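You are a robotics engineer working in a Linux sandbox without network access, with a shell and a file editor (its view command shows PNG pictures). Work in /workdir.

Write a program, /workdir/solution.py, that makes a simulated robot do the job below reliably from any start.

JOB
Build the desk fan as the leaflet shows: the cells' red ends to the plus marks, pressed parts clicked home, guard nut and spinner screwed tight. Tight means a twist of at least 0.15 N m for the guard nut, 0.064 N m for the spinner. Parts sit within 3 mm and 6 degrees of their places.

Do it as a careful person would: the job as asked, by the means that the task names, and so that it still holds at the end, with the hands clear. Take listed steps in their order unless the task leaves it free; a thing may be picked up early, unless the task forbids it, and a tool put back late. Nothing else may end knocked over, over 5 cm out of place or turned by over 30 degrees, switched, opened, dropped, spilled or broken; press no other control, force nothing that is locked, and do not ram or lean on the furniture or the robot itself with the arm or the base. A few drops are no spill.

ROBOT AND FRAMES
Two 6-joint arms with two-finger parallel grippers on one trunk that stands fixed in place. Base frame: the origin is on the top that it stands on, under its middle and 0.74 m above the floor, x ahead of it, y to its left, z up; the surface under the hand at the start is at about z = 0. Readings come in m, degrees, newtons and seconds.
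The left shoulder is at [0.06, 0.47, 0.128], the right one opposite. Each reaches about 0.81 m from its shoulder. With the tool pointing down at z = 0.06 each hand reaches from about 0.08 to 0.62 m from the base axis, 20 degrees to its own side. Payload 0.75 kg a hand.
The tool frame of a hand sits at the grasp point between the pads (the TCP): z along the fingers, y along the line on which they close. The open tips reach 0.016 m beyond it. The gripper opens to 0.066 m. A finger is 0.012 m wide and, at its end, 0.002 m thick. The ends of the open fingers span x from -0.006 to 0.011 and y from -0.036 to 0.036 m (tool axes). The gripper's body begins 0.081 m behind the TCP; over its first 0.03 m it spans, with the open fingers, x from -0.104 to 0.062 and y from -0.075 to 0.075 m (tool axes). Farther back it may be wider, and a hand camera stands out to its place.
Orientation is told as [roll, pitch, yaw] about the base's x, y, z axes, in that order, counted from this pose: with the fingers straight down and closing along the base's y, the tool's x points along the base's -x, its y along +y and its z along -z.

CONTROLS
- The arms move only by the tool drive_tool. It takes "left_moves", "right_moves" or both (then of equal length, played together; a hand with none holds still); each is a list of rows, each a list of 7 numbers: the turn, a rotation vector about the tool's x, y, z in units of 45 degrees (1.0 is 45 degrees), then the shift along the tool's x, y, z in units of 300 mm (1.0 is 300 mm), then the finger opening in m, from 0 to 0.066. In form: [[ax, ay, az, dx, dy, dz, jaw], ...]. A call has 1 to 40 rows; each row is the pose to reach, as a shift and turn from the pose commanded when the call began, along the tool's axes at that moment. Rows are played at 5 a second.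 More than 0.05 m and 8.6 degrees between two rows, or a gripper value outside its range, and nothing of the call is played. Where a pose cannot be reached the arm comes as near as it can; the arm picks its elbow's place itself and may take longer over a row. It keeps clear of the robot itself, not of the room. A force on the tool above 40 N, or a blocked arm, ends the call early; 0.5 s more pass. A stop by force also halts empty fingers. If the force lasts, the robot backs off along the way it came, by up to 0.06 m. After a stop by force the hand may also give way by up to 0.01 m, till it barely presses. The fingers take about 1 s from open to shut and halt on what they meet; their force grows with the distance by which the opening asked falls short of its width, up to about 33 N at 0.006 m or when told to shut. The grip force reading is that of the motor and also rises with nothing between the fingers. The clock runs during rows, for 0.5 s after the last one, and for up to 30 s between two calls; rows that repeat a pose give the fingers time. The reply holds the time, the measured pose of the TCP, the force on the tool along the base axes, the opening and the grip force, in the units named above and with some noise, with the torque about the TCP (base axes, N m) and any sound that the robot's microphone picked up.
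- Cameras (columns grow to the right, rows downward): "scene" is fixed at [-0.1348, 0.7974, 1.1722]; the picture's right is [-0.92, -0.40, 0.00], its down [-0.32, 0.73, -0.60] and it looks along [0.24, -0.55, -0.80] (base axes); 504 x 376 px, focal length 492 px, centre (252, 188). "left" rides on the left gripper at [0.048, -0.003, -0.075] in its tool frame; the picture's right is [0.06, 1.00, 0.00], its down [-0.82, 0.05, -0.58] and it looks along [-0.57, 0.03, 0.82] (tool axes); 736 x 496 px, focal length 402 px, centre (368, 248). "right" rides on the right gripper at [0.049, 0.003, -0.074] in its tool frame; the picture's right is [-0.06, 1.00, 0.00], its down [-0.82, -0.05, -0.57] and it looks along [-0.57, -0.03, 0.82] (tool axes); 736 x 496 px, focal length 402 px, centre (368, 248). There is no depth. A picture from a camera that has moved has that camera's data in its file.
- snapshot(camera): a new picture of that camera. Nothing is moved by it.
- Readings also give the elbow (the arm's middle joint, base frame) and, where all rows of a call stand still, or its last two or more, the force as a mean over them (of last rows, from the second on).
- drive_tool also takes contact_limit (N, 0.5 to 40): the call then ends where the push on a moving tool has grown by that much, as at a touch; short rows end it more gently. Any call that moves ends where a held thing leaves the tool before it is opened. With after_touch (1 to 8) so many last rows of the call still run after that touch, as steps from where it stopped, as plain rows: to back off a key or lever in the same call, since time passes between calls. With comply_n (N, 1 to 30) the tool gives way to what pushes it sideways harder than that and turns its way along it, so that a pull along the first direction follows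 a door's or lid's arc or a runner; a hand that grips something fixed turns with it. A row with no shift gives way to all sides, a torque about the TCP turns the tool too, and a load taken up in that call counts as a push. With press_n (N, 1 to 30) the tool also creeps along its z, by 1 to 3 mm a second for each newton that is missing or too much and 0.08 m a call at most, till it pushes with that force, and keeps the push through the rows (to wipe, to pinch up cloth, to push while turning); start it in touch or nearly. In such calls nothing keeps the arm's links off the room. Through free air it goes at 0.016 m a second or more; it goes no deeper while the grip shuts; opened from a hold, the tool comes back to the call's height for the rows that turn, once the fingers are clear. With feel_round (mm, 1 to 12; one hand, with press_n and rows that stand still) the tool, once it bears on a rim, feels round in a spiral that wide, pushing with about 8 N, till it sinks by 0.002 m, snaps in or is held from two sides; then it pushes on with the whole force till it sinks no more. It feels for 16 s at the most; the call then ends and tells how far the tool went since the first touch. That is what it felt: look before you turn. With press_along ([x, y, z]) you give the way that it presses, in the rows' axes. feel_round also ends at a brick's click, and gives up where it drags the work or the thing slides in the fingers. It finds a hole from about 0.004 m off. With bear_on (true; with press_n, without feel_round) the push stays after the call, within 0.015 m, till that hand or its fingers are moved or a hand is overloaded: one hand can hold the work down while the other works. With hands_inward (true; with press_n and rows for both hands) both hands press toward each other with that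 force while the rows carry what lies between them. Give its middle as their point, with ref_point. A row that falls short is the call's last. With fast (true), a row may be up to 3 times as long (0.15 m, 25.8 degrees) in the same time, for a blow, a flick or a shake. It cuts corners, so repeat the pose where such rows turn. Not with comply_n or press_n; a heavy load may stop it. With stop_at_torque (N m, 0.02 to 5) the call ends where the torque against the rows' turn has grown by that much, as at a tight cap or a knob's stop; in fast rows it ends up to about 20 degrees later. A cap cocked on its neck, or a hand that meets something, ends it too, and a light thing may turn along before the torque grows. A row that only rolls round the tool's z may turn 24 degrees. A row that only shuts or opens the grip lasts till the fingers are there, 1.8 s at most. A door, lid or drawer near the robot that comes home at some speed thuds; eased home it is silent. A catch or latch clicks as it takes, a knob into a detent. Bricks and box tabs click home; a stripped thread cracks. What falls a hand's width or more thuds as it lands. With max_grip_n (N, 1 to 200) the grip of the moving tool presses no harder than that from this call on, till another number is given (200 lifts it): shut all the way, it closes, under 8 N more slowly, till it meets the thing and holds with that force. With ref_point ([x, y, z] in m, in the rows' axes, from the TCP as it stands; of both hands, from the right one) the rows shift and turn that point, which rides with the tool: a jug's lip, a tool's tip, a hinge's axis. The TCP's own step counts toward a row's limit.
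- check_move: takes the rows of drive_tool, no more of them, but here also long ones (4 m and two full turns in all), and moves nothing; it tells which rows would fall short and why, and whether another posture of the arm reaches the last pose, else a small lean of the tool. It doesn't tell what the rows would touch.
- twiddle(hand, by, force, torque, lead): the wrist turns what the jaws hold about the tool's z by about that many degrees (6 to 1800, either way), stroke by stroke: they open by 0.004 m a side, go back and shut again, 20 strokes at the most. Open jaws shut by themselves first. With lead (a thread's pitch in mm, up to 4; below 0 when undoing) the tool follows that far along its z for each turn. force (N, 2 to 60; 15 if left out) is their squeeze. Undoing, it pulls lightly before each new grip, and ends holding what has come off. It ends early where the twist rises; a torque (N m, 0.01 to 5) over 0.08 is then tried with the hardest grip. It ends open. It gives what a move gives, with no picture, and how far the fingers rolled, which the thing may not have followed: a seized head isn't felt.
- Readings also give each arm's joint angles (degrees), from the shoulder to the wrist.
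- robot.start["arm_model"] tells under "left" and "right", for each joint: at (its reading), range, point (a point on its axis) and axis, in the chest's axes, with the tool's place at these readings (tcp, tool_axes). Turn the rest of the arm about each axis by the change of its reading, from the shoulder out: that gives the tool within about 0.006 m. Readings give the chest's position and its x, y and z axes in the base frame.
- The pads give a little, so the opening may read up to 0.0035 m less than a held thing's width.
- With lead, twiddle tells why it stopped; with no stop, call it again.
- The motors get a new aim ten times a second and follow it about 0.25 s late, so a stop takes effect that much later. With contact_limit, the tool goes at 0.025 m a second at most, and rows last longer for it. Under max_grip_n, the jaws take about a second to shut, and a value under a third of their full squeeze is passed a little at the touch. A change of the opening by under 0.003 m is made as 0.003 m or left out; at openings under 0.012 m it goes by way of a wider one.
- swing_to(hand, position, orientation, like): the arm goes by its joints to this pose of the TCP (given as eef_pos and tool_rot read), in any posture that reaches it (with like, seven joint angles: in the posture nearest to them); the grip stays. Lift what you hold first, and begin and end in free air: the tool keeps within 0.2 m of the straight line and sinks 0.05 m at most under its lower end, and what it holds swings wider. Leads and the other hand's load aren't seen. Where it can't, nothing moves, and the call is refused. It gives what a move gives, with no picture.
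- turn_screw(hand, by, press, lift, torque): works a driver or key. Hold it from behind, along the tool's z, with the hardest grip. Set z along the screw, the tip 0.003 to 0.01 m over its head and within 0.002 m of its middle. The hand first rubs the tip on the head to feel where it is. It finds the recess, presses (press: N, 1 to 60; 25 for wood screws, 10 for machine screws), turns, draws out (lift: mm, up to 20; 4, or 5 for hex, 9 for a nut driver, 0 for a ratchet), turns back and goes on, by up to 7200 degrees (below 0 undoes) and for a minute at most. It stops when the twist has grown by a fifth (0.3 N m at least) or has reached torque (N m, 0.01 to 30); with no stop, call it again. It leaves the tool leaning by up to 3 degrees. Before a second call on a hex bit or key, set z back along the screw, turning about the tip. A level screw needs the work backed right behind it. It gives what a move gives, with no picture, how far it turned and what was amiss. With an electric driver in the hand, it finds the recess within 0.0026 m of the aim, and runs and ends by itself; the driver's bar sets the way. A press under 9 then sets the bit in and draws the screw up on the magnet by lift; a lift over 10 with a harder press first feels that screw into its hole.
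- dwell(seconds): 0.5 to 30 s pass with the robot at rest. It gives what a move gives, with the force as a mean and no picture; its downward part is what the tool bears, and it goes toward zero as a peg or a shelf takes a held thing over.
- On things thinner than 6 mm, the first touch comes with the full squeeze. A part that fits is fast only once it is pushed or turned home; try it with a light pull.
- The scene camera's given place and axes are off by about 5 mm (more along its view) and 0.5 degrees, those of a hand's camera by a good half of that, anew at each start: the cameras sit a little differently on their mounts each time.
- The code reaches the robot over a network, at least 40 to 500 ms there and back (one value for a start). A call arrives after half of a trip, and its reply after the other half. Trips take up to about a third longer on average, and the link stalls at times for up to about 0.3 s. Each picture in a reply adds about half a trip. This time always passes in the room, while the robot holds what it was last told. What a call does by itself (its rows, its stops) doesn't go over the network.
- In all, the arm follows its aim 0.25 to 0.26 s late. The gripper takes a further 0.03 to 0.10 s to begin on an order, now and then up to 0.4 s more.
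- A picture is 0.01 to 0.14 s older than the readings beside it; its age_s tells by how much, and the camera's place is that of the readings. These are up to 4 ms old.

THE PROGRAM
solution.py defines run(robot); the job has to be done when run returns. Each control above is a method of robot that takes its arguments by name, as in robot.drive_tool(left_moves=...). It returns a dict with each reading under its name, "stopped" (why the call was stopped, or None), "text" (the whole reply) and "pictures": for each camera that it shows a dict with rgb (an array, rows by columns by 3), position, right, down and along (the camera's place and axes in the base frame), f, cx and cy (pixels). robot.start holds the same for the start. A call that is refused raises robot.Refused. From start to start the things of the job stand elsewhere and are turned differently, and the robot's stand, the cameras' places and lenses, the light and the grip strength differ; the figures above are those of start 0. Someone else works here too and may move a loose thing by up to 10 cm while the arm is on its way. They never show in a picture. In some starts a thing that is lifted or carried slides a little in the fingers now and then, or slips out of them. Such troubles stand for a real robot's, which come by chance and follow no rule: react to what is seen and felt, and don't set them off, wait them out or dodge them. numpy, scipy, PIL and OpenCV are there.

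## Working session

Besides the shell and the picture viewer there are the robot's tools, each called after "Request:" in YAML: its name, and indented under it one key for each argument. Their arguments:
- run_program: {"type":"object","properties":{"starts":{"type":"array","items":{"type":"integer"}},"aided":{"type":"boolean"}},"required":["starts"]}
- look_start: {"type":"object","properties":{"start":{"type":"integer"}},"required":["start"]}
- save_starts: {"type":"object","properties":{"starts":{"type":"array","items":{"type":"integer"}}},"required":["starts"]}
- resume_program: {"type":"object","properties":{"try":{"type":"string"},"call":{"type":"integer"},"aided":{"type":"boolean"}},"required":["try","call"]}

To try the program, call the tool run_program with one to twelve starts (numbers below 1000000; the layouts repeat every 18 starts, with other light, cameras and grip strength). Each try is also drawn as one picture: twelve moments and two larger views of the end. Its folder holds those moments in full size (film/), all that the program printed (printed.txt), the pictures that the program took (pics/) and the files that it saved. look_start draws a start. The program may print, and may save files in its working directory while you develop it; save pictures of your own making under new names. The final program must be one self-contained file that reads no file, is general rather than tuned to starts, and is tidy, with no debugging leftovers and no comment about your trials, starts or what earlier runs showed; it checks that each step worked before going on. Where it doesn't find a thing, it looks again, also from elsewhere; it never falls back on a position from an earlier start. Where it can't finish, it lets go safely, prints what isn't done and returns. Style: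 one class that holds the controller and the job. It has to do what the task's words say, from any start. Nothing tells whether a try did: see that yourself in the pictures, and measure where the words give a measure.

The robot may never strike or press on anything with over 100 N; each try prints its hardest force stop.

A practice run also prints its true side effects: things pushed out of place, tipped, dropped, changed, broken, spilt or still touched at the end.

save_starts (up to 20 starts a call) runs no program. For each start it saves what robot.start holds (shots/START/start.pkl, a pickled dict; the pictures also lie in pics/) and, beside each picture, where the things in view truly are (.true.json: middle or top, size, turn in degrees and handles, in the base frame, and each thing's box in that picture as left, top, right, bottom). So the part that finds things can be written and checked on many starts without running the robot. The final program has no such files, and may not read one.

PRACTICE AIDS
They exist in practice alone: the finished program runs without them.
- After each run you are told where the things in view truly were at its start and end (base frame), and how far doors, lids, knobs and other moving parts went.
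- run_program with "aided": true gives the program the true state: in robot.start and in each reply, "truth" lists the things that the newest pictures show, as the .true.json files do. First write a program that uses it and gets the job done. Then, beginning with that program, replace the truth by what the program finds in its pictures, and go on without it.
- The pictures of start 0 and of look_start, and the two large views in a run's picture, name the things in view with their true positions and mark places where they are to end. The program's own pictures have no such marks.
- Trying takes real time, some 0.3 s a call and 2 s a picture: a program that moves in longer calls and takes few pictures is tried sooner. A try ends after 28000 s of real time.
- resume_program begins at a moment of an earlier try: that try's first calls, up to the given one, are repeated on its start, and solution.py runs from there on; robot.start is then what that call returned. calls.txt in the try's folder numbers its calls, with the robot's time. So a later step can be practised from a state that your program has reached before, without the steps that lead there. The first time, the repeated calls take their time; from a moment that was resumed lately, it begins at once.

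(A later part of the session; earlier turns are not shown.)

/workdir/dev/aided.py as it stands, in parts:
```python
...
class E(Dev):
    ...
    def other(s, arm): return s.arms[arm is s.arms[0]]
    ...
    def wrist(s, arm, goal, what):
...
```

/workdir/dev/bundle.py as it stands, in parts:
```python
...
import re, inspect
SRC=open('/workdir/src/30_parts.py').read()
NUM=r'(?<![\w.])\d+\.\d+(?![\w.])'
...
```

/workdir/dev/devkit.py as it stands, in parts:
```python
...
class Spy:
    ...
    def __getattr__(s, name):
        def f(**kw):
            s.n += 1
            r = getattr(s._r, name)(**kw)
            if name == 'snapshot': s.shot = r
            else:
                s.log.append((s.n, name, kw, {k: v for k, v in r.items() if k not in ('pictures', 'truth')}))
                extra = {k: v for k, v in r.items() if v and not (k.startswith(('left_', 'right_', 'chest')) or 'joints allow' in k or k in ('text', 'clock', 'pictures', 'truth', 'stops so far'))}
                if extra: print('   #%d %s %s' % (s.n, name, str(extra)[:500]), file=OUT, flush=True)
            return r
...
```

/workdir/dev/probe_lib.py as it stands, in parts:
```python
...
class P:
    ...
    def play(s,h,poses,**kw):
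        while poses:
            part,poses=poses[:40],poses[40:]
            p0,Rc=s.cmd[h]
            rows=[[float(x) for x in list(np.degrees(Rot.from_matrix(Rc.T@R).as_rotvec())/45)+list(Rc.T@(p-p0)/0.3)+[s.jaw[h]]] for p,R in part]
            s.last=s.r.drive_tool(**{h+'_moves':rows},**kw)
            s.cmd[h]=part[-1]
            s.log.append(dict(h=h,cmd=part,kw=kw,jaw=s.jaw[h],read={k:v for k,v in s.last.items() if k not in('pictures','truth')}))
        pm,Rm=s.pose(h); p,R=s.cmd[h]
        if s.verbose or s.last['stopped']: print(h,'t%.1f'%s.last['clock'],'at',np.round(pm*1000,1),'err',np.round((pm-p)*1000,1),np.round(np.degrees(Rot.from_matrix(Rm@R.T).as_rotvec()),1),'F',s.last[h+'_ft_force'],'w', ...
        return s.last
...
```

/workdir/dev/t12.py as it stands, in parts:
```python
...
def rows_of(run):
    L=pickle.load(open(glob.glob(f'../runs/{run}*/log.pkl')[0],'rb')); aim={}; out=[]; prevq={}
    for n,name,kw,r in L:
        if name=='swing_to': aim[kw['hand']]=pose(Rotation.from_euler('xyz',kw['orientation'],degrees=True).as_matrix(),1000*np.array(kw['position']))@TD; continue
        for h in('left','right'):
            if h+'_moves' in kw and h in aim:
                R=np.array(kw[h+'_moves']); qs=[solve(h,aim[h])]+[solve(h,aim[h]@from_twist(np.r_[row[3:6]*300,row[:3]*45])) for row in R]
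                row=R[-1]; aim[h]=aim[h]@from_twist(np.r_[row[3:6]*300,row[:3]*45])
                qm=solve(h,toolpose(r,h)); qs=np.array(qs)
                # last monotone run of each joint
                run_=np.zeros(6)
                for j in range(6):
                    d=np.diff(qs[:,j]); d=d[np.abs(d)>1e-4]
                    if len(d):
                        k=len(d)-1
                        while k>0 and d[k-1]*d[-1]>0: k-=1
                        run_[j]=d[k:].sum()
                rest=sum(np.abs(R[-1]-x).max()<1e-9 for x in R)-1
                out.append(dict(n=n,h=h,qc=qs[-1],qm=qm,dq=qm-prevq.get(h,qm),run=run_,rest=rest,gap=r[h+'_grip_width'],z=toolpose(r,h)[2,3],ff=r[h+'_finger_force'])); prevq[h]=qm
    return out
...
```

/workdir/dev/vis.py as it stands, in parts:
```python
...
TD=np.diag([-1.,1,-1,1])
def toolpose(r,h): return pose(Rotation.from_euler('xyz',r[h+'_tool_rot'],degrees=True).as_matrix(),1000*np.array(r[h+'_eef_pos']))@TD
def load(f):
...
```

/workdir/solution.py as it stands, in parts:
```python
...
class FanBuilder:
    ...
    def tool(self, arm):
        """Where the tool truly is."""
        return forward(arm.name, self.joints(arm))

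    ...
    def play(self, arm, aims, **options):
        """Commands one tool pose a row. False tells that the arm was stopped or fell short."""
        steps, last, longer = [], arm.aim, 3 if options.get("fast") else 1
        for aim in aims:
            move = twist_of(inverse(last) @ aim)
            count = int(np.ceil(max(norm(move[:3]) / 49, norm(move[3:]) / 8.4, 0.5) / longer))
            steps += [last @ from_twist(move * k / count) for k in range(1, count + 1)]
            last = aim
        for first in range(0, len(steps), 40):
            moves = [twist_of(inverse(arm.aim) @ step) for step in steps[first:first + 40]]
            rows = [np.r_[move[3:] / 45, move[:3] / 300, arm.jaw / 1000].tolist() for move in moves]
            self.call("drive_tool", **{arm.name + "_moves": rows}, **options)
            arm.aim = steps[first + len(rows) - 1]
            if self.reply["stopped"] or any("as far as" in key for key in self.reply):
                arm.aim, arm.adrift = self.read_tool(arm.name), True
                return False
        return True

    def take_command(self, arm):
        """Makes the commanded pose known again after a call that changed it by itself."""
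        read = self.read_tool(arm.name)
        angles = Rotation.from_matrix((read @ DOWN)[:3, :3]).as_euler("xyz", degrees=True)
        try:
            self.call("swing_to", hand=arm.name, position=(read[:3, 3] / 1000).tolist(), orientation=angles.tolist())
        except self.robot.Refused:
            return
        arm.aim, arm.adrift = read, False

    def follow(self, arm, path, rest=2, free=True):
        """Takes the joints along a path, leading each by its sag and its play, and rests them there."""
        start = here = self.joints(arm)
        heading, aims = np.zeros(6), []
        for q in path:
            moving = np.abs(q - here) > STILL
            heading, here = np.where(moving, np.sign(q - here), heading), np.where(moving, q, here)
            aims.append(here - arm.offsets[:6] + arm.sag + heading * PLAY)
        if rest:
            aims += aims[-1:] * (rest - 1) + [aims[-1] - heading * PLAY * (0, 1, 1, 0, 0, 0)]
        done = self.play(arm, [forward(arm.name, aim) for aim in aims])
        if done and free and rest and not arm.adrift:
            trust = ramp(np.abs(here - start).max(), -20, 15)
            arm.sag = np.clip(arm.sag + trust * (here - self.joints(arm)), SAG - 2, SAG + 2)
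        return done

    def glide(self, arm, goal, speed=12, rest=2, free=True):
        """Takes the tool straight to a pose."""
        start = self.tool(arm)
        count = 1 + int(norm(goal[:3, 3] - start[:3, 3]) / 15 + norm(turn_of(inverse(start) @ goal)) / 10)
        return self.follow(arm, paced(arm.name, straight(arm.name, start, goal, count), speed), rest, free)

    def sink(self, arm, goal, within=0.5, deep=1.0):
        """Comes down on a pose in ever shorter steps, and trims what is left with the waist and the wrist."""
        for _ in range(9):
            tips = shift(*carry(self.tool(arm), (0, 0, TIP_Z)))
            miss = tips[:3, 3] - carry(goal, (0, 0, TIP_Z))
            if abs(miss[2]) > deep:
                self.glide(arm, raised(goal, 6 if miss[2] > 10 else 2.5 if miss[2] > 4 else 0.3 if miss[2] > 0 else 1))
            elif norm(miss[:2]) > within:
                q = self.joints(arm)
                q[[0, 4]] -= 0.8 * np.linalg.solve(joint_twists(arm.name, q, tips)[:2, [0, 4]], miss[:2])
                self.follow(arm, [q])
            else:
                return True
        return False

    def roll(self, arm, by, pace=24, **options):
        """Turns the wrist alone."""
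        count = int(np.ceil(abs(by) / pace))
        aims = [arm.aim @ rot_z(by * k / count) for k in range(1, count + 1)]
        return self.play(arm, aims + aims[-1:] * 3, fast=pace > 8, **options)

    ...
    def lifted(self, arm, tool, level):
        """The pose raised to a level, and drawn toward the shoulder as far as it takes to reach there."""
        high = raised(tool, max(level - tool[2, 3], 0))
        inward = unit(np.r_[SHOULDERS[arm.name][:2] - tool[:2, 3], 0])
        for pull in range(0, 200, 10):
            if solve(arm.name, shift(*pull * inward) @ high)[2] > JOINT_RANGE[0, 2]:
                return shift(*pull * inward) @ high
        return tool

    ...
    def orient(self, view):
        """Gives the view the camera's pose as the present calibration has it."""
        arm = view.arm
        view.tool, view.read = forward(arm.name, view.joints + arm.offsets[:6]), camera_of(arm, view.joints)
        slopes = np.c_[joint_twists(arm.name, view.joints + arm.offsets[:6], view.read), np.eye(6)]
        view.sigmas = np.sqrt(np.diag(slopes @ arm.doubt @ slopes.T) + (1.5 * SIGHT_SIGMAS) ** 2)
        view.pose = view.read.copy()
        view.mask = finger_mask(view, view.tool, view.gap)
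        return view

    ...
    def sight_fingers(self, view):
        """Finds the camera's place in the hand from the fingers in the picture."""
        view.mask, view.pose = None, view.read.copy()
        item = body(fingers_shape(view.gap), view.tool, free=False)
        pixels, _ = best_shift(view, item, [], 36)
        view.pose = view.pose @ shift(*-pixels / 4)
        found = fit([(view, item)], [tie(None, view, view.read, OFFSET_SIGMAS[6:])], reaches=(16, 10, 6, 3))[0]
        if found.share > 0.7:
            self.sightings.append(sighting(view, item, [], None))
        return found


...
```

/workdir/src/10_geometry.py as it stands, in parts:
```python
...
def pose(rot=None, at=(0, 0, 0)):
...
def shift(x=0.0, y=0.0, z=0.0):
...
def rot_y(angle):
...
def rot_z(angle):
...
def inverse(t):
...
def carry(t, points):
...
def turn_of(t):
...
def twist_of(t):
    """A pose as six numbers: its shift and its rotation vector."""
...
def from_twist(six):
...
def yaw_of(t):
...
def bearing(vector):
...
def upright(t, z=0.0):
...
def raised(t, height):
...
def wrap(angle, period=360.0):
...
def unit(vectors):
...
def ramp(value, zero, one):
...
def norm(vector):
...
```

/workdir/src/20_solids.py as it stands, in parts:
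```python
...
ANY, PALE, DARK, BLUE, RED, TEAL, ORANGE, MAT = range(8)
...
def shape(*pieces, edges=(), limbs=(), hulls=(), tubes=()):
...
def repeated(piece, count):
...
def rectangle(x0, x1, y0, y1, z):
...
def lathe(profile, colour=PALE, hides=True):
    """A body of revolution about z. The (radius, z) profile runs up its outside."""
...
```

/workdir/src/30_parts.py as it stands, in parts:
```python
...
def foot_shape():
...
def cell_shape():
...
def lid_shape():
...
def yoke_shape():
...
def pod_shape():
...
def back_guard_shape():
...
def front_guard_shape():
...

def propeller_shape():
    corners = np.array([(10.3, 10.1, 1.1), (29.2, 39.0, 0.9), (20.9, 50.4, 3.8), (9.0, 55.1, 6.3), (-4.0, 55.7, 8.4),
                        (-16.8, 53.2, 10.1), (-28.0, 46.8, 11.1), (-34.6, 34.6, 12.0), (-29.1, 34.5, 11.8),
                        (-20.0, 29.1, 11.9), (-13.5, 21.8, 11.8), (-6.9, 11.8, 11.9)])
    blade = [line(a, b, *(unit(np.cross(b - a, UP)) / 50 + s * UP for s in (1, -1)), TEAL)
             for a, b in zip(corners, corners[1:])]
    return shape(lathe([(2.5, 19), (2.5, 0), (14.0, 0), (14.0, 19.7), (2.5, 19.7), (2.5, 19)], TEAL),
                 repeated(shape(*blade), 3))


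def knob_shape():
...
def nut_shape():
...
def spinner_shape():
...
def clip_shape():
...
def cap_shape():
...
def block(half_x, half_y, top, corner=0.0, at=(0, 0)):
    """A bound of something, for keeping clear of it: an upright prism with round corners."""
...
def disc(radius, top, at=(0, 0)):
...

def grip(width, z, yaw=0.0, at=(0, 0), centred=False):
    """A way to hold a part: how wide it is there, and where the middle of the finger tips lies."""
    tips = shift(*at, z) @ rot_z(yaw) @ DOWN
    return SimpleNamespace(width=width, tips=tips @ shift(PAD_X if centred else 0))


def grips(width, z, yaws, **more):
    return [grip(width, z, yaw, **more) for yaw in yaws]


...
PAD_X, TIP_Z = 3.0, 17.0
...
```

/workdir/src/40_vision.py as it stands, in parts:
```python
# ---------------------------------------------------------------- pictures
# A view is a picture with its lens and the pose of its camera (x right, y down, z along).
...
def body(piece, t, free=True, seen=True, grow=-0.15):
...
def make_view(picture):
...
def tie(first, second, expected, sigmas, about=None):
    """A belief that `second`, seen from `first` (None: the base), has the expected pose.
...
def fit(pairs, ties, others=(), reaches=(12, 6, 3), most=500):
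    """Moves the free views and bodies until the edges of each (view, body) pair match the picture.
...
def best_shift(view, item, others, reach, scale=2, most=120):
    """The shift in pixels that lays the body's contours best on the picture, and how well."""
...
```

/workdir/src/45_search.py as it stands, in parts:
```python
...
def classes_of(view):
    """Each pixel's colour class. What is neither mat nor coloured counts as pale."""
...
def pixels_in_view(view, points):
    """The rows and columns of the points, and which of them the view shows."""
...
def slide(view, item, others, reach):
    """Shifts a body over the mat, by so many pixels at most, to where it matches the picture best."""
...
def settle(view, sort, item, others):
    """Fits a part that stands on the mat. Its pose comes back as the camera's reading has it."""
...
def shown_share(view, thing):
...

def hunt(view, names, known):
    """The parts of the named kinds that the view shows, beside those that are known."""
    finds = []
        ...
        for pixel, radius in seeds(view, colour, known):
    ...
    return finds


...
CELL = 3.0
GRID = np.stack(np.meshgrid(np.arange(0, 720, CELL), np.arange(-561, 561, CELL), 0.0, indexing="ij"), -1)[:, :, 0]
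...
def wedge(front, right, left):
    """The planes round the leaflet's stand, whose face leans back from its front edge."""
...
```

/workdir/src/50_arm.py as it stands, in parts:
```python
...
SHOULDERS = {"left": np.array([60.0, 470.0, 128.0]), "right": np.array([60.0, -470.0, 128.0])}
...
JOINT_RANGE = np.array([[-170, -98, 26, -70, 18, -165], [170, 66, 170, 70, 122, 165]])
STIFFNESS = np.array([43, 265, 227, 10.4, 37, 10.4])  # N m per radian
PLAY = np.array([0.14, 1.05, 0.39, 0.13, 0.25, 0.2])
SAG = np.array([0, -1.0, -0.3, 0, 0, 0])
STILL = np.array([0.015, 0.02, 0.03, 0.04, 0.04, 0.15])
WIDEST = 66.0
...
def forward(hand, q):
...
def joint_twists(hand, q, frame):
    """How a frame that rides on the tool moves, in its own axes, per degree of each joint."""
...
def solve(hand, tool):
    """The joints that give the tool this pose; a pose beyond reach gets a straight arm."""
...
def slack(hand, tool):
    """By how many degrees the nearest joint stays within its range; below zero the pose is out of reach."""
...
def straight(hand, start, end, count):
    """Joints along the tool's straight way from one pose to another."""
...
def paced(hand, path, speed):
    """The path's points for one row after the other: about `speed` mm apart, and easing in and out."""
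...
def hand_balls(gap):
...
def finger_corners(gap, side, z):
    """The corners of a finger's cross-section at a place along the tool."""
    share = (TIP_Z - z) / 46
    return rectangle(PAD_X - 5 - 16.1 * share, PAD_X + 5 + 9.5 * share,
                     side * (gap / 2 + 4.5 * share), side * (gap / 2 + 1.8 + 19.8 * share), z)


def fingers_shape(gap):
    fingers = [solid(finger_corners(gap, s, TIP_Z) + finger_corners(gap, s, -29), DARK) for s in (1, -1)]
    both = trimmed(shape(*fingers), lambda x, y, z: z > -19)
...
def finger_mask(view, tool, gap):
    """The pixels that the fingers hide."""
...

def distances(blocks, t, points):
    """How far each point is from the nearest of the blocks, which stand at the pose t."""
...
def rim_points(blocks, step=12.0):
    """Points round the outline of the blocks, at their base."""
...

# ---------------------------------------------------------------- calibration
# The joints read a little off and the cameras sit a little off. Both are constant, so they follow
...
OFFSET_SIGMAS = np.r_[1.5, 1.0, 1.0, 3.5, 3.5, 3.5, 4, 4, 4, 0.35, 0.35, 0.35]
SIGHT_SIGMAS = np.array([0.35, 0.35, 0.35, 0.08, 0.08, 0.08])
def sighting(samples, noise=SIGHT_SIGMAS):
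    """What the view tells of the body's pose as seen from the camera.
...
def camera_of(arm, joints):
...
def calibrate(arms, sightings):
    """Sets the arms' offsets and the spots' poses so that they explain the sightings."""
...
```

```bash
cd /workdir && cp -r src src_old_0510 && python - <<'E'
import re
s=open('src/30_parts.py').read()
i=s.index('def grip(width')
s=s[:i]+'''def grips(width, z, yaws=(0, 180), at=(0, 0), cost=0.0):
    """Ways to hold a part: how wide it is there, and where the middle of the finger tips lies."""
    return [SimpleNamespace(width=width, tips=shift(*at, z) @ rot_z(yaw) @ DOWN, cost=cost) for yaw in yaws]


def kind(piece, colour, blocks, period, holds, seats=(), entry=0.0, top=None, parent="foot", probes=(),
         clicks=False, thread=None, stall=5.0, opening=12.0):
    """What is known of a kind of part.

    period: the turn after which it looks the same (0 if round); seats: its poses in the foot's frame;
    entry: how far over its seat it first meets the fan; stall: how far over it a light push may leave it;
    top: the gap and the height of fingers that press on it; probes: telling places and their colours;
    thread: its pitch and the twist in N m that it is tightened to; opening: how far the fingers open to leave it."""
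    blocks = np.array(blocks, float)
    radius = (np.hypot(*(np.abs(blocks[:, :2]) + blocks[:, 2:4] - blocks[:, 4:5]).T) + blocks[:, 4]).max()
    return SimpleNamespace(shape=piece, built=piece, colour=colour, blocks=blocks, period=period, grips=holds,
                           seats=seats, entry=entry, top=top, parent=parent, probes=probes, clicks=clicks, thread=thread,
                           stall=stall, opening=opening, turns=range(0, 360, period or 20), count=max(len(seats), 1),
                           height=blocks[:, 5].max(), radius=radius, core=blocks[0, 2:4].min())


def on_axis(z, x=0.0):
    return shift(x, 33, z)


DOWN = np.diag([-1.0, 1.0, -1.0, 1.0])
TIPS = shift(3, 0, 17)
ALL_ROUND = range(0, 360, 20)
CRADLE = 4.0
KIT = {
    "foot": kind(foot_shape(), PALE, [block(62, 68, 20, 10), block(17, 13, 34, at=(0, 33)), disc(4, 30, (48, 54))], 360,
                 grips(24.4, 23, at=(0, 33)), probes=[((6, -47.5, 8.7), RED), ((18, -12.3, 8.7), RED)]),
    "cell": kind(cell_shape(), BLUE, [block(33, 9.2, 18)], 360, grips(18.2, 7),
                 [shift(0, -43.45, 9), shift(0, -16.45, 9)], 10, (7, 17.2), clicks=True, stall=6.5, opening=5,
                 probes=[((27.5, 0, 16), RED), ((-24, 0, 16), BLUE)]),
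    "lid": kind(lid_shape(), PALE, [block(40, 29.5, 19)], 180, grips(59, 10),
                [shift(0, -30, 15)], 7, (20, 18), clicks=True, probes=[((0, 0, 18), PALE)]),
    "knob": kind(knob_shape(), DARK, [disc(11, 14)], 0, grips(22, 6, ALL_ROUND),
                 [shift(48, 54, 22)], 10, (4, 13.8), clicks=True, probes=[((0, 4, 14), DARK)]),
    "yoke": kind(yoke_shape(), PALE, [block(35, 11, 59)], 180, grips(21.6, 15),
                 [on_axis(21)], 16, (4, 21.3), clicks=True, stall=7),
    "pod": kind(pod_shape(), PALE, [disc(26, 45), block(37, 4, 27), disc(11, 88)], 180,
                grips(52, 28) + grips(52, 28, (30, 150, 210, 330), cost=4),
                [on_axis(48.3)], 15, (38, 44.4), "yoke", clicks=True, stall=7),
    "back guard": kind(back_guard_shape(), PALE, [disc(66, 32), block(85, 9, 45)], 180,
                       grips(3.2, 20, at=(0, 64.4)) + grips(3.2, 20, at=(0, -64.4)),
                       [on_axis(92.5)], 15, (38, 2.7), "pod", stall=3.5, probes=[((0, 0, 1), MAT)]),
    "nut": kind(nut_shape(), PALE, [disc(19, 11)], 0, grips(38, 4, ALL_ROUND),
                [on_axis(95.3)], 14, (28, 11), "pod", thread=(1.25, 0.2), stall=10, opening=10),
    "propeller": kind(propeller_shape(), TEAL, [disc(16, 20), disc(57, 13)], 120, grips(28, 12.5, range(52, 360, 60)),
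                      [on_axis(109)], 28, (16, 19.7), "pod", stall=3.5),
    "spinner": kind(spinner_shape(), PALE, [disc(11, 16)], 0, grips(22, 6, ALL_ROUND),
                    [on_axis(128.8)], 9, (4, 16.3), "pod", thread=(0.84, 0.13), stall=7, opening=10,
                    probes=[((0, 0, 16), PALE)]),
    "front guard": kind(front_guard_shape(), PALE, [disc(66, 30), disc(19, 42), block(86, 9, 5)], 180,
                        grips(37.8, 30) + grips(37.8, 30, (20, 160, 200, 340), cost=2),
                        [on_axis(124.2)], 14, (20, 35.3), "back guard", stall=2.5, probes=[((0, 10, 35), PALE)]),
    "clip": kind(clip_shape(), ORANGE, [disc(7.5, 14)], 0, grips(15, 6, ALL_ROUND),
                 [on_axis(129.6, 77), on_axis(129.6, -77)], 9, (0, 14), "back guard", clicks=True, stall=4.5),
    "cap": kind(cap_shape(), TEAL, [disc(19, 10)], 0, grips(38, 3.5, ALL_ROUND),
                [on_axis(160)], 7, (10, 10.2), "front guard", clicks=True, probes=[((0, 0, 10), TEAL)]),
}
for kind_name, kind_of_part in KIT.items():
    kind_of_part.name = kind_name
# Once on its shaft the propeller may turn, so only its hub is looked for, and its blades may hide anything.
KIT["propeller"].built = shape(propeller_hub(), tubes=[(0, 0, 14, 56, 1, 12)])


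'''
s=s.replace('''def propeller_shape():
''','''def propeller_hub():
    return lathe([(2.5, 19), (2.5, 0), (14.0, 0), (14.0, 19.7), (2.5, 19.7), (2.5, 19)], TEAL)


def propeller_shape():
''').replace('''    return shape(lathe([(2.5, 19), (2.5, 0), (14.0, 0), (14.0, 19.7), (2.5, 19.7), (2.5, 19)], TEAL),
                 repeated(shape(*blade), 3))''','''    return shape(propeller_hub(), repeated(shape(*blade), 3))''')
open('src/30_parts.py','w').write(s)

s=open('src/50_arm.py').read()
s=s.replace('''    share = (TIP_Z - z) / 46
    return rectangle(PAD_X - 5 - 16.1 * share, PAD_X + 5 + 9.5 * share,
''','''    middle, share = TIPS[0, 3], (TIPS[2, 3] - z) / 46
    return rectangle(middle - 5 - 16.1 * share, middle + 5 + 9.5 * share,
''').replace('finger_corners(gap, s, TIP_Z)','finger_corners(gap, s, TIPS[2, 3])')
open('src/50_arm.py','w').write(s)

s=open('src/45_search.py').read()
s=s.replace('''def hunt(view''','''def mat_beside(view, t):
    """How much mat shows along the two sides of a cell: none if it lies in its cradle."""
    at, shown = pixels_in_view(view, carry(t, [(x, y, 4) for x in (-15, -5, 5, 15) for y in (-14, 14)]))
    return ((classes_of(view)[at] == MAT) & shown).sum() / max(shown.sum(), 1)


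def hunt(view''')
s=s.rstrip('\n')+'''


def find_fixtures(covered):
    """The low things on the mat that are no parts."""
    count, labels, stats, _ = cv2.connectedComponentsWithStats(cv2.morphologyEx(np.uint8(covered), cv2.MORPH_OPEN, np.ones((5, 5))))
    fixtures = []
    for label in range(1, count):
        middle, size, angle = cv2.minAreaRect(GRID[labels == label][:, :2].astype(np.float32))
        if max(size) < 130:
            bounds = np.array([block(*(np.array(size) + CELL) / 2, 12)])
            fixtures.append(SimpleNamespace(kind=SimpleNamespace(blocks=bounds), pose=shift(*middle) @ rot_z(angle)))
    return fixtures


'''
open('src/45_search.py','w').write(s)
E
cat > src/60_builder.py <<'E'
# ---------------------------------------------------------------- the robot and the job

STAND = np.array([disc(52, 900)] + [disc(r, top, at[:2]) for at in SHOULDERS.values() for r, top in ((105, 30), (80, 190))])
NEAREST_LEAFLET = (385, -290, 290)
# Poses of the left tool (x, y, z, yaw, lean) that show its half of the mat; the right tool mirrors them.
VANTAGES = np.array([(170, 160, 300, 0, 15), (400, 230, 270, 45, 20), (450, 440, 300, -90, 15),
                     (540, 410, 280, -165, 20), (330, 330, 310, -135, 20), (370, 100, 310, -165, 20)])
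DETOURS = np.array([(0, 0, 0, 0, 0), (-30, 30, -30, 20, -5), (-30, -10, -50, -15, 0)])
# Ways to look at a point: the tool's yaw, its lean and the pitch of the arm's plane.
OUTLOOKS = ((0, 0, 10), (90, 10, 20), (150, 0, 30), (-90, 10, 20))
LEANS = ((0,), (10, -10), (20, -20), (30, -30), (40, -40))
IDEAL_AXIS = np.array([225, 10])
STROKE = (-150, 120)


class Setback(Exception):
    """A step went wrong; another try may put it right."""


def alike(thing, t, mm, degrees):
    """Whether the thing stands at that pose, as far as its looks tell."""
    return (norm(thing.pose[:2, 3] - t[:2, 3]) < mm
            and abs(wrap(yaw_of(thing.pose) - yaw_of(t), thing.kind.period or 1)) < degrees)


def apart(thing, other):
    """The least distance between the outlines of two things, seen from above."""
    return min(distances(a.kind.blocks, upright(a.pose), carry(upright(b.pose, -99), b.kind.rim)).min()
               for a, b in ((thing, other), (other, thing)))


def imagined(name, t):
    return SimpleNamespace(kind=KIT[name], pose=t)


class FanBuilder:
    def __init__(self, robot):
        self.robot, self.reply = robot, robot.start
        self.arms = [self.new_arm(name) for name in SHOULDERS]
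        self.parts, self.fan, self.fixtures, self.walls = [], [], [], [wedge(*NEAREST_LEAFLET)]
        self.sightings, self.done = [], []
        self.site = self.last_seen = None
        self.clicks = self.sweeps = 0

    # ------------------------------------------------------------ readings and plain moves

    def new_arm(self, name):
        read = self.read_tool(name)
        return SimpleNamespace(name=name, side=np.sign(SHOULDERS[name][1]), aim=read, adrift=True, parked=False,
                               mount=inverse(read) @ make_view(self.reply["pictures"][name]).pose,
                               offsets=np.zeros(12), doubt=np.diag(OFFSET_SIGMAS ** 2), sag=SAG.copy(),
                               jaw=WIDEST, part=None, grip=None, width=0.0)

    def call(self, control, **arguments):
        """Uses a control, and keeps count of the joints that are heard to click home or to come apart."""
        reply = getattr(self.robot, control)(**arguments)
        heard = str(reply.get("heard"))
        self.clicks += heard.count("snap") - heard.count("pop")
        if control != "snapshot":
            self.reply = reply
        return reply

    def read_tool(self, name):
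        rot = Rotation.from_euler("xyz", self.reply[name + "_tool_rot"], degrees=True).as_matrix()
        return pose(rot, 1000 * np.array(self.reply[name + "_eef_pos"])) @ DOWN

    def read_joints(self, arm):
        return solve(arm.name, self.read_tool(arm.name))

    def joints(self, arm):
        return self.read_joints(arm) + arm.offsets[:6]

    def tool(self, arm):
        """Where the tool truly is."""
        return forward(arm.name, self.joints(arm))

    def gap(self, arm):
        return 1000 * self.reply[arm.name + "_grip_width"]

    def play(self, arm, aims, **options):
        """Commands one tool pose a row. False tells that the arm was stopped or fell short."""
        steps, last, longer = [], arm.aim, 3 if options.get("fast") else 1
        for aim in aims:
            move = twist_of(inverse(last) @ aim)
            count = int(np.ceil(max(norm(move[:3]) / 49, norm(move[3:]) / 8.4, 0.5) / longer))
            steps += [last @ from_twist(move * k / count) for k in range(1, count + 1)]
            last = aim
        arm.parked = False
        for first in range(0, len(steps), 40):
            moves = [twist_of(inverse(arm.aim) @ step) for step in steps[first:first + 40]]
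            rows = [np.r_[move[3:] / 45, move[:3] / 300, arm.jaw / 1000].tolist() for move in moves]
            reply = self.call("drive_tool", **{arm.name + "_moves": rows}, **options)
            arm.aim = steps[first + len(rows) - 1]
            cut = reply["stopped"] or any("as far as" in key for key in reply)
            if cut:
                self.take_command(arm)
            self.check_grip(arm, cut)
            if cut:
                return False
        return True

    def take_command(self, arm):
        """Makes the commanded pose known again after a call that changed it by itself."""
        arm.aim, arm.adrift = self.read_tool(arm.name), True
        angles = Rotation.from_matrix((arm.aim @ DOWN)[:3, :3]).as_euler("xyz", degrees=True)
        try:
            self.call("swing_to", hand=arm.name, position=(arm.aim[:3, 3] / 1000).tolist(), orientation=angles.tolist())
        except self.robot.Refused:
            return
        arm.adrift = False

    def check_grip(self, arm, wait=False):
        """Fingers that have closed further than the part allows have lost it."""
        if arm.part and wait:
            self.play(arm, [arm.aim] * 5)
        if arm.part and self.gap(arm) < min(0.8 * arm.width, arm.width - 1.3):
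            part, arm.part = arm.part, None
            part.pose = upright(self.tool(arm) @ arm.grip)
            self.lose(part, "slipped out of the fingers")

    def follow(self, arm, path, rest=2, free=True):
        """Takes the joints along a path, leading each by its sag and its play, and rests them there."""
        start = here = self.joints(arm)
        heading, aims = np.zeros(6), []
        for q in path:
            moving = np.abs(q - here) > STILL
            heading, here = np.where(moving, np.sign(q - here), heading), np.where(moving, q, here)
            aims.append(here - arm.offsets[:6] + arm.sag + heading * PLAY)
        if rest:
            aims += aims[-1:] * (rest - 1) + [aims[-1] - heading * PLAY * (0, 1, 1, 0, 0, 0)]
        done = self.play(arm, [forward(arm.name, aim) for aim in aims])
        if free and not done and norm((self.tool(arm) - forward(arm.name, here))[:3, 3]) > 12:
            raise Setback(f"the {arm.name} arm was held up on its way")
        if free and done and rest and not arm.adrift:
            trust = ramp(np.abs(here - start).max(), -20, 15)
            arm.sag = np.clip(arm.sag + trust * (here - self.joints(arm)), SAG - 2, SAG + 2)
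        return done

    def glide(self, arm, goal, speed=12, rest=2, free=True):
        """Takes the tool straight to a pose."""
        start = self.tool(arm)
        count = 1 + int(norm(goal[:3, 3] - start[:3, 3]) / 15 + norm(turn_of(inverse(start) @ goal)) / 10)
        return self.follow(arm, paced(arm.name, straight(arm.name, start, goal, count), speed), rest, free)

    def rise(self, arm, by):
        tool = self.tool(arm)
        self.glide(arm, self.lifted(arm, tool, tool[2, 3] + by), speed=20)

    def sink(self, arm, goal, within=0.5, deep=1.0):
        """Comes down on a pose in ever shorter steps, and trims what is left with the waist and the wrist."""
        for tries in range(15):
            tips = shift(*(self.tool(arm) @ TIPS)[:3, 3])
            miss, slackness = tips[:3, 3] - (goal @ TIPS)[:3, 3], 1 + max(tries - 5, 0) / 5
            if abs(miss[2]) > deep * slackness:
                self.glide(arm, raised(goal, 6 if miss[2] > 10 else 2.5 if miss[2] > 4 else 0.3 if miss[2] > 0 else 1))
            elif norm(miss[:2]) > within * slackness:
                q = self.joints(arm)
                q[[0, 4]] -= 0.8 * np.linalg.solve(joint_twists(arm.name, q, tips)[:2, [0, 4]], miss[:2])
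                self.follow(arm, [q])
            else:
                return
        raise Setback(f"the {arm.name} hand does not get to its place")

    def roll(self, arm, by, pace=24, **options):
        """Turns the wrist alone."""
        count = max(1, int(np.ceil(abs(by) / pace)))
        aims = [arm.aim @ rot_z(by * k / count) for k in range(1, count + 1)]
        return self.play(arm, aims + aims[-1:] * 3, fast=abs(by) / count > 8, **options)

    def set_jaw(self, arm, width):
        arm.jaw = float(np.clip(width, 0, WIDEST))
        self.play(arm, [arm.aim] * 2)

    def push(self, arm, force, over=None):
        """Bears down with so many N and without a side load, where the tool is or straight over a pose."""
        goal = self.tool(arm)
        if over is not None:
            goal = raised(over, goal[2, 3] - over[2, 3])
        q = solve(arm.name, goal)
        down = joint_twists(arm.name, q, shift(*(goal @ TIPS)[:3, 3]))[2] * -np.degrees(1) / 1000
        give = np.degrees(down * force / STIFFNESS)
        play = arm.sag + PLAY * np.where(np.abs(down) > 0.05, np.sign(down), 0)
        start, end = solve(arm.name, arm.aim), q - arm.offsets[:6] + play + give
        return self.play(arm, [forward(arm.name, start + (end - start) * min(k / 3, 1)) for k in range(1, 6)])

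    # ------------------------------------------------------------ keeping clear

    def standing(self, *without):
        """The parts on the mat or in the fan, but for those named."""
        return [p for p in self.parts if all(p is not other for other in (*without, *(arm.part for arm in self.arms)))]

    def loose(self, *without):
        return self.standing(*without, *self.fan)

    def clearance(self, tool, gap, things, arm=None):
        """The least distance of a hand, with what that arm holds, from the things and from the room."""
        balls = hand_balls(gap)
        if arm and arm.part:
            points = carry(arm.grip, arm.part.kind.rim)
            balls = np.vstack([balls, np.c_[points, np.zeros(len(points))]])
        points = carry(tool, balls[:, :3])
        rooms = [distances(thing.kind.blocks, thing.pose, points) for thing in things]
        rooms += [(planes[:, :3] @ points.T + planes[:, 3:]).max(0) for planes in self.walls]
        rooms += [distances(STAND, np.eye(4), points)] + [points[:, 2]] * bool(arm)
        return (np.min(rooms, axis=0) - balls[:, 3]).min()

    def lifted(self, arm, tool, level):
        """The pose raised to a level, and drawn toward the shoulder as far as it takes to reach there."""
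        high = raised(tool, max(level - tool[2, 3], 0))
        inward = unit(np.r_[SHOULDERS[arm.name][:2] - tool[:2, 3], 0])
        for pull in range(0, 200, 10):
            if solve(arm.name, shift(*pull * inward) @ high)[2] > JOINT_RANGE[0, 2]:
                return shift(*pull * inward) @ high
        return tool

    def travel(self, arm, goal, rest=2, alone=True):
        """Goes up, over and down to a pose by the lowest way that is clear, the other arm being out of the way."""
        if alone:
            self.park(self.arms[arm is self.arms[0]])
        if arm.adrift:
            self.take_command(arm)
        start, things, ways = self.tool(arm), self.standing() + self.fixtures, []
        for level in (0, 70, 100, 130, 160, 190, 220, 250, 280):
            ends = [self.lifted(arm, end, level) for end in (start, goal)]
            over = np.linspace(*[solve(arm.name, end) for end in ends], 16)
            room = min(self.clearance(forward(arm.name, q), WIDEST, things, arm) for q in over)
            ways.append((min(room, 22) - level / 100, ends, over))
            if room >= 22:
                break
        _, ends, over = max(ways, key=lambda way: way[0])
        legs = [straight(arm.name, start, ends[0], 6), over, straight(arm.name, ends[1], goal, 6)]
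        self.follow(arm, [q for leg in legs if np.ptp(leg, axis=0).max() > 0.01 or leg is over
                          for q in paced(arm.name, leg, 35)], rest)

    def park(self, arm):
        if not arm.parked:
            self.travel(arm, shift(280, 437 * arm.side, 200) @ DOWN, rest=0, alone=False)
            arm.parked = True

    # ------------------------------------------------------------ looking

    def look(self, arm):
        view = make_view(self.call("snapshot", camera=arm.name)["pictures"][arm.name])
        view.arm, view.joints, view.gap = arm, self.read_joints(arm), self.gap(arm)
        return self.orient(view)

    def orient(self, view):
        """Gives the view the camera's pose as the present calibration has it."""
        arm = view.arm
        view.tool, view.read = forward(arm.name, view.joints + arm.offsets[:6]), camera_of(arm, view.joints)
        slopes = np.c_[joint_twists(arm.name, view.joints + arm.offsets[:6], view.read), np.eye(6)]
        view.sigmas = np.sqrt(np.diag(slopes @ arm.doubt @ slopes.T) + (1.5 * SIGHT_SIGMAS) ** 2)
        view.pose = view.read.copy()
        view.mask = finger_mask(view, view.tool, view.gap)
        return view

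    def look_from(self, arm, tools):
        """A view from the first of these poses that is within reach and clear, as a list of one or none."""
        for tool in tools:
            if slack(arm.name, tool) > 0 and self.clearance(tool, WIDEST, self.standing()) > 22:
                arm.jaw = WIDEST
                self.travel(arm, tool)
                return [self.look(arm)]
        return []

    def look_round(self, arm, point, distance):
        """Views of a point from one side after the other."""
        plane = rot_z(bearing(point - SHOULDERS[arm.name]))
        for yaw, lean, pitch in OUTLOOKS:
            tools = [plane @ rot_y(-pitch - more) @ rot_z(arm.side * yaw) @ DOWN @ rot_y(lean) for more in (0, 10, 20, 30, -10)]
            ahead = carry(arm.mount, distance * unit((0, -0.2, 1)))
            yield from self.look_from(arm, [shift(*point - carry(tool, ahead)) @ tool for tool in tools])

    def sweep(self, arm, detour):
        """Views of the arm's half of the mat."""
        views = []
        for vantage in VANTAGES:
            views += self.look_from(arm, [shift(x, arm.side * y, z) @ rot_z(arm.side * yaw) @ DOWN @ rot_y(lean)
                                          for x, y, z, yaw, lean in (vantage + detour, vantage)])
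        return views

    def free_arms(self, point):
        """The arms that hold nothing, the one nearer to the point first."""
        return sorted((arm for arm in self.arms if not arm.part), key=lambda arm: norm(point - SHOULDERS[arm.name]))

    def sight(self, view, thing, reach=0):
        """Fits a thing that stands on the mat to the view, within so many pixels of where it is believed to be."""
        item = body(thing.kind.shape, thing.pose)
        others = [body(p.kind.shape, p.pose, free=False, grow=1.5) for p in self.standing(thing)]
        if reach:
            slide(view, item, others, reach)
        return settle(view, thing.kind, item, others)

    def sight_fingers(self, view):
        """Finds the camera's place in the hand from the fingers in the picture."""
        view.mask, view.pose = None, view.read.copy()
        item = body(fingers_shape(view.gap), view.tool, free=False)
        pixels, _ = best_shift(view, item, [], 36)
        view.pose = view.pose @ shift(*-pixels / 4)
        found = fit([(view, item)], [tie(None, view, view.read, OFFSET_SIGMAS[6:])], reaches=(16, 10, 6, 3))[0]
        if found.share > 0.7:
            self.sightings.append(sighting(found.samples, 0.2 * SIGHT_SIGMAS))
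        self.orient(view)

    def note(self, part, finds):
        """Keeps what the fits tell of the part's place, for calibrating."""
        for found in finds:
            if found.sighting and part.pose[2, 3] == 0:
                found.sighting.spot = part.spot
                self.sightings.append(found.sighting)

    def recalibrate(self, views=()):
        calibrate(self.arms, self.sightings)
        for part in self.loose():
            if any(s.spot is part.spot for s in self.sightings):
                part.pose = upright(part.spot.pose)
        for view in views:
            self.orient(view)

    def missing(self, names=KIT):
        return [name for name in names if sum(p.name == name for p in self.parts) < KIT[name].count]

    def take_stock(self, views, names):
        """Adds the parts of the named kinds that the views agree on, and calibrates on them."""
        reach = 8 + 18 * max(view.sigmas[3:].max() for view in views)
        finds = []
        for find in (f for view in views for f in hunt(view, names, self.standing())):
            if not any(f.kind is find.kind and alike(f, find.pose, 4, 8) for f in finds):
                find.views = [view for view in views if shown_share(view, find) > 0.5]
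                find.checks = [self.sight(view, find, reach) for view in find.views]
                find.support = sum(check.score or -0.15 * (check.count > 60) for check in find.checks)
                finds.append(find)
        for find in sorted(finds, key=lambda f: -f.support):
            sort = find.kind
            if find.support > 0.3 and self.missing([sort.name]) and all(
                    distances(p.kind.blocks, p.pose, [find.pose[:3, 3]])[0] > 0.5 * sort.core for p in self.loose()):
                cradled = sort.name == "cell" and np.mean(
                    [mat_beside(view, check.pose) for view, check in zip(find.views, find.checks) if check.good]) < 0.15
                part = SimpleNamespace(name=sort.name, kind=sort, pose=upright(find.pose, CRADLE * cradled),
                                       spot=SimpleNamespace(pose=find.pose), seat=None, rise=0.0)
                self.parts.append(part)
                self.note(part, find.checks)
        self.recalibrate(views)

    def lose(self, part, why):
        self.parts = [p for p in self.parts if p is not part]
        self.fan = [p for p in self.fan if p is not part]
        self.last_seen = upright(part.pose)[:3, 3]
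        raise Setback(f"the {part.name} {why}")

    def search(self):
        """Looks for the parts that are missing: first round the place where one was lost, then everywhere."""
        arms = self.free_arms(self.last_seen)
        for view in self.look_round(arms[0], self.last_seen, 300):
            self.take_stock([view], self.missing())
            if not self.missing():
                return
        self.sweeps += 1
        for arm in arms:
            self.take_stock(self.sweep(arm, DETOURS[self.sweeps % len(DETOURS)]), self.missing())
            if not self.missing():
                return
        raise Setback("not found: " + ", ".join(self.missing()))

    def locate(self, arm, part, reach=0):
        """Measures from close by where a part is, and tells whether that is still where it was."""
        view = self.look(arm)
        if part.seat is not None:
            return bool(self.sight_fan(view, part))
        found = self.sight(view, part, reach)
        if not found.good:
            found = self.sight(view, part, 80)
        if not found.good:
            self.lose(part, "is not where it was")
        stayed = alike(part, found.pose, 12, 8)
        part.pose = found.pose if part.kind.period else shift(*found.pose[:3, 3]) @ rot_z(yaw_of(part.pose))
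        part.spot = SimpleNamespace(pose=part.pose)
        return stayed

    def sight_held(self, view, guess, sigmas, reaches):
        """Fits the part in the hand, starting from a guess of how it lies there."""
        view.pose, view.free = view.read.copy(), False
        item = body(view.arm.part.kind.shape, view.tool @ guess)
        found = fit([(view, item)], [tie(None, item, item.pose, sigmas, inverse(guess) @ TIPS)], reaches=reaches)[0]
        found.grip, view.free = inverse(view.tool) @ item.pose, True
        return found

    def measure_grip(self, view):
        """Finds how the part lies in the hand. It may have slid between the pads, or turned about them."""
        arm = view.arm
        found = self.sight_held(view, arm.grip, (1.5, 0.3, 1.5, 1, 2, 1.5), (12, 8, 5, 3))
        if found.share < 0.65:
            slides = [shift(x, 0, z) @ rot_y(turn) for x in (-4, 0, 4) for z in (0, 4, 8) for turn in (-12, 0, 12)]
            others = [self.sight_held(view, TIPS @ s @ inverse(TIPS) @ arm.grip, (3, 0.5, 3, 3, 8, 3), (16, 10, 6, 3))
                      for s in slides]
            found = max(others + [found], key=lambda f: f.share * (f.count > 25) + 0.08 * (f is found))
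        if found.share < 0.45:
            raise Setback(f"the {arm.part.name} is not seen in the hand")
        arm.grip = found.grip @ rot_z(0 if arm.part.kind.period else -yaw_of(inverse(arm.grip) @ found.grip))
        return found

    def fitted(self, name):
        return [p for p in self.fan if p.name == name]

    def place_of(self, part):
        """The part's place in the fan, going by the part that carries it."""
        parent = self.fitted(part.kind.parent)[0]
        return upright(parent.pose @ inverse(parent.seat) @ part.seat, part.seat[2, 3])

    def sight_fan(self, view, doubtful=None):
        """Fits the fan as far as it is built, and moves it to where the hand sees it. False if it is not there.

        A doubtful part is left free to be off its place; the fit of that part is returned."""
        arm, view.pose = view.arm, view.read.copy()
        parts = self.fan + [doubtful] * (doubtful is not None and all(p is not doubtful for p in self.fan))
        bodies = [body(p.kind.shape if p is doubtful else p.kind.built, p.pose) for p in parts]
        ties = [tie(None, view, view.read, view.sigmas), tie(None, bodies[0], upright(parts[0].pose), (3, 3, 0.3, 0.1, 0.1, 3))]
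        for part, item in zip(parts[1:], bodies[1:]):
            carrier = [p.name for p in parts].index(part.kind.parent)
            play = (3, 3, 2, 3, 3, 6) if part is doubtful else (0.15,) * 6 if part.kind.clicks else (0.5, 0.5, 0.5, 0.4, 0.4, 0.8)
            ties.append(tie(bodies[carrier], item, inverse(parts[carrier].seat) @ raised(part.seat, part.rise), play))
        held = [body(arm.part.kind.built, view.tool @ arm.grip, free=False, grow=1.0)] if arm.part else []
        finds = fit([(view, item) for item in bodies], ties, held, (14, 9, 5, 3), most=350)
        sure = [found for found, part in zip(finds, parts) if part is not doubtful]
        if sum(found.count * (found.share - 0.42) for found in sure) < 15:
            return False
        for part, item in zip(parts, bodies):
            part.pose = view.read @ inverse(view.pose) @ item.pose
        return next((found for found, part in zip(finds, parts) if part is doubtful), finds[0])

    def find_fan(self):
        """Looks for the fan from the side, in case it has slid or turned."""
        foot = self.fan[0]
        middle = carry(foot.pose, (0, 15, 40))
        for arm in self.free_arms(middle):
            for view in self.look_round(arm, middle, 250):
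                before, guesses = [p.pose for p in self.fan], []
                for yaw in range(-72, 73, 6):
                    item = body(foot.kind.shape, foot.pose @ on_axis(0) @ rot_z(yaw) @ inverse(on_axis(0)))
                    guesses.append((slide(view, item, [], 170), item.pose))
                for _, guess in sorted(guesses, key=lambda g: -g[0])[:2]:
                    for part in self.fan:
                        part.pose = guess @ raised(part.seat, part.rise)
                    found = self.sight_fan(view)
                    if found and found.share > 0.6 and found.count > 100:
                        return
                for part, t in zip(self.fan, before):
                    part.pose = t
        raise Setback("the fan is not seen")

E
python - <<'E'
s=open('/workdir/src/30_parts.py').read()
s=s.replace("height=blocks[:, 5].max(), radius=radius, core=blocks[0, 2:4].min())","height=blocks[:, 5].max(), radius=radius, core=blocks[0, 2:4].min(), rim=rim_points(blocks))")
a=open('/workdir/src/50_arm.py').read()
i=a.index('def distances('); j=a.index('# ---------------------------------------------------------------- calibration')
moved=a[i:j]; a=a[:i]+a[j:]
s=s.replace('def grips(width',moved+'def grips(width')
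open('/workdir/src/30_parts.py','w').write(s); open('/workdir/src/50_arm.py','w').write(a)
s=open('/workdir/src/45_search.py').read()
s=s.replace('''            fixtures.append(SimpleNamespace(kind=SimpleNamespace(blocks=bounds), pose=shift(*middle) @ rot_z(angle)))''','''            sort = SimpleNamespace(blocks=bounds, rim=rim_points(bounds))
            fixtures.append(SimpleNamespace(kind=sort, pose=shift(*middle) @ rot_z(angle)))''')
open('/workdir/src/45_search.py','w').write(s)
E
cat dev/det.py
```

```text
from nv import *
import lay,collections
exec(open('/workdir/src/60_builder.py').read())
def tp(t): return shift(t['centre'][0]*1000, t['centre'][1]*1000, 4 if t['name']=='long cell' and t['centre'][2]>.011 else 0) @ rot_z(t['yaw'])
def setup(d):
    s=FanBuilder.__new__(FanBuilder); s.parts=[]; s.sightings=[]; arms={}; views=[]; T=[]
    for f in sorted(glob.glob(d+'/0*.pkl')):
        x=pickle.load(open(f,'rb')); a=arms.setdefault(x['arm']['name'],SimpleNamespace(**x['arm'])); views.append(s.orient(nload(f,arms)))
        for t in x['truth']:
            if not any(o['name']==t['name'] and norm(np.subtract(o['centre'],t['centre']))<.01 for o in T): T.append(t)
    s.arms=list(arms.values()); return s,views,T
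def err(f,T):
    c=[t for t in T if TRUE.get(t['name'])==f.name]
    if not c: return np.array([999,999,999])
    t=min(c,key=lambda t:norm((tp(t)-f.pose)[:2,3])); return np.r_[(f.pose-tp(t))[:2,3],wrap(yaw_of(f.pose)-t['yaw'],KIT[f.name].period or 1e-9)]
if __name__=='__main__':
  for d in sorted(glob.glob('../runs/021_*'))[int(sys.argv[1]):int(sys.argv[2])]:
    s,views,T=setup(d); t0=time.time()
    for v in views:
        F=hunt(v,list(KIT),[])
        print(d[-3:],v.name[:5],'%.1f'%(time.time()-t0),' | '.join('%s %.2f %.2f %d %s'%(f.name,f.share,f.outline,f.count,err(f,T).round().astype(int)) for f in F))
```

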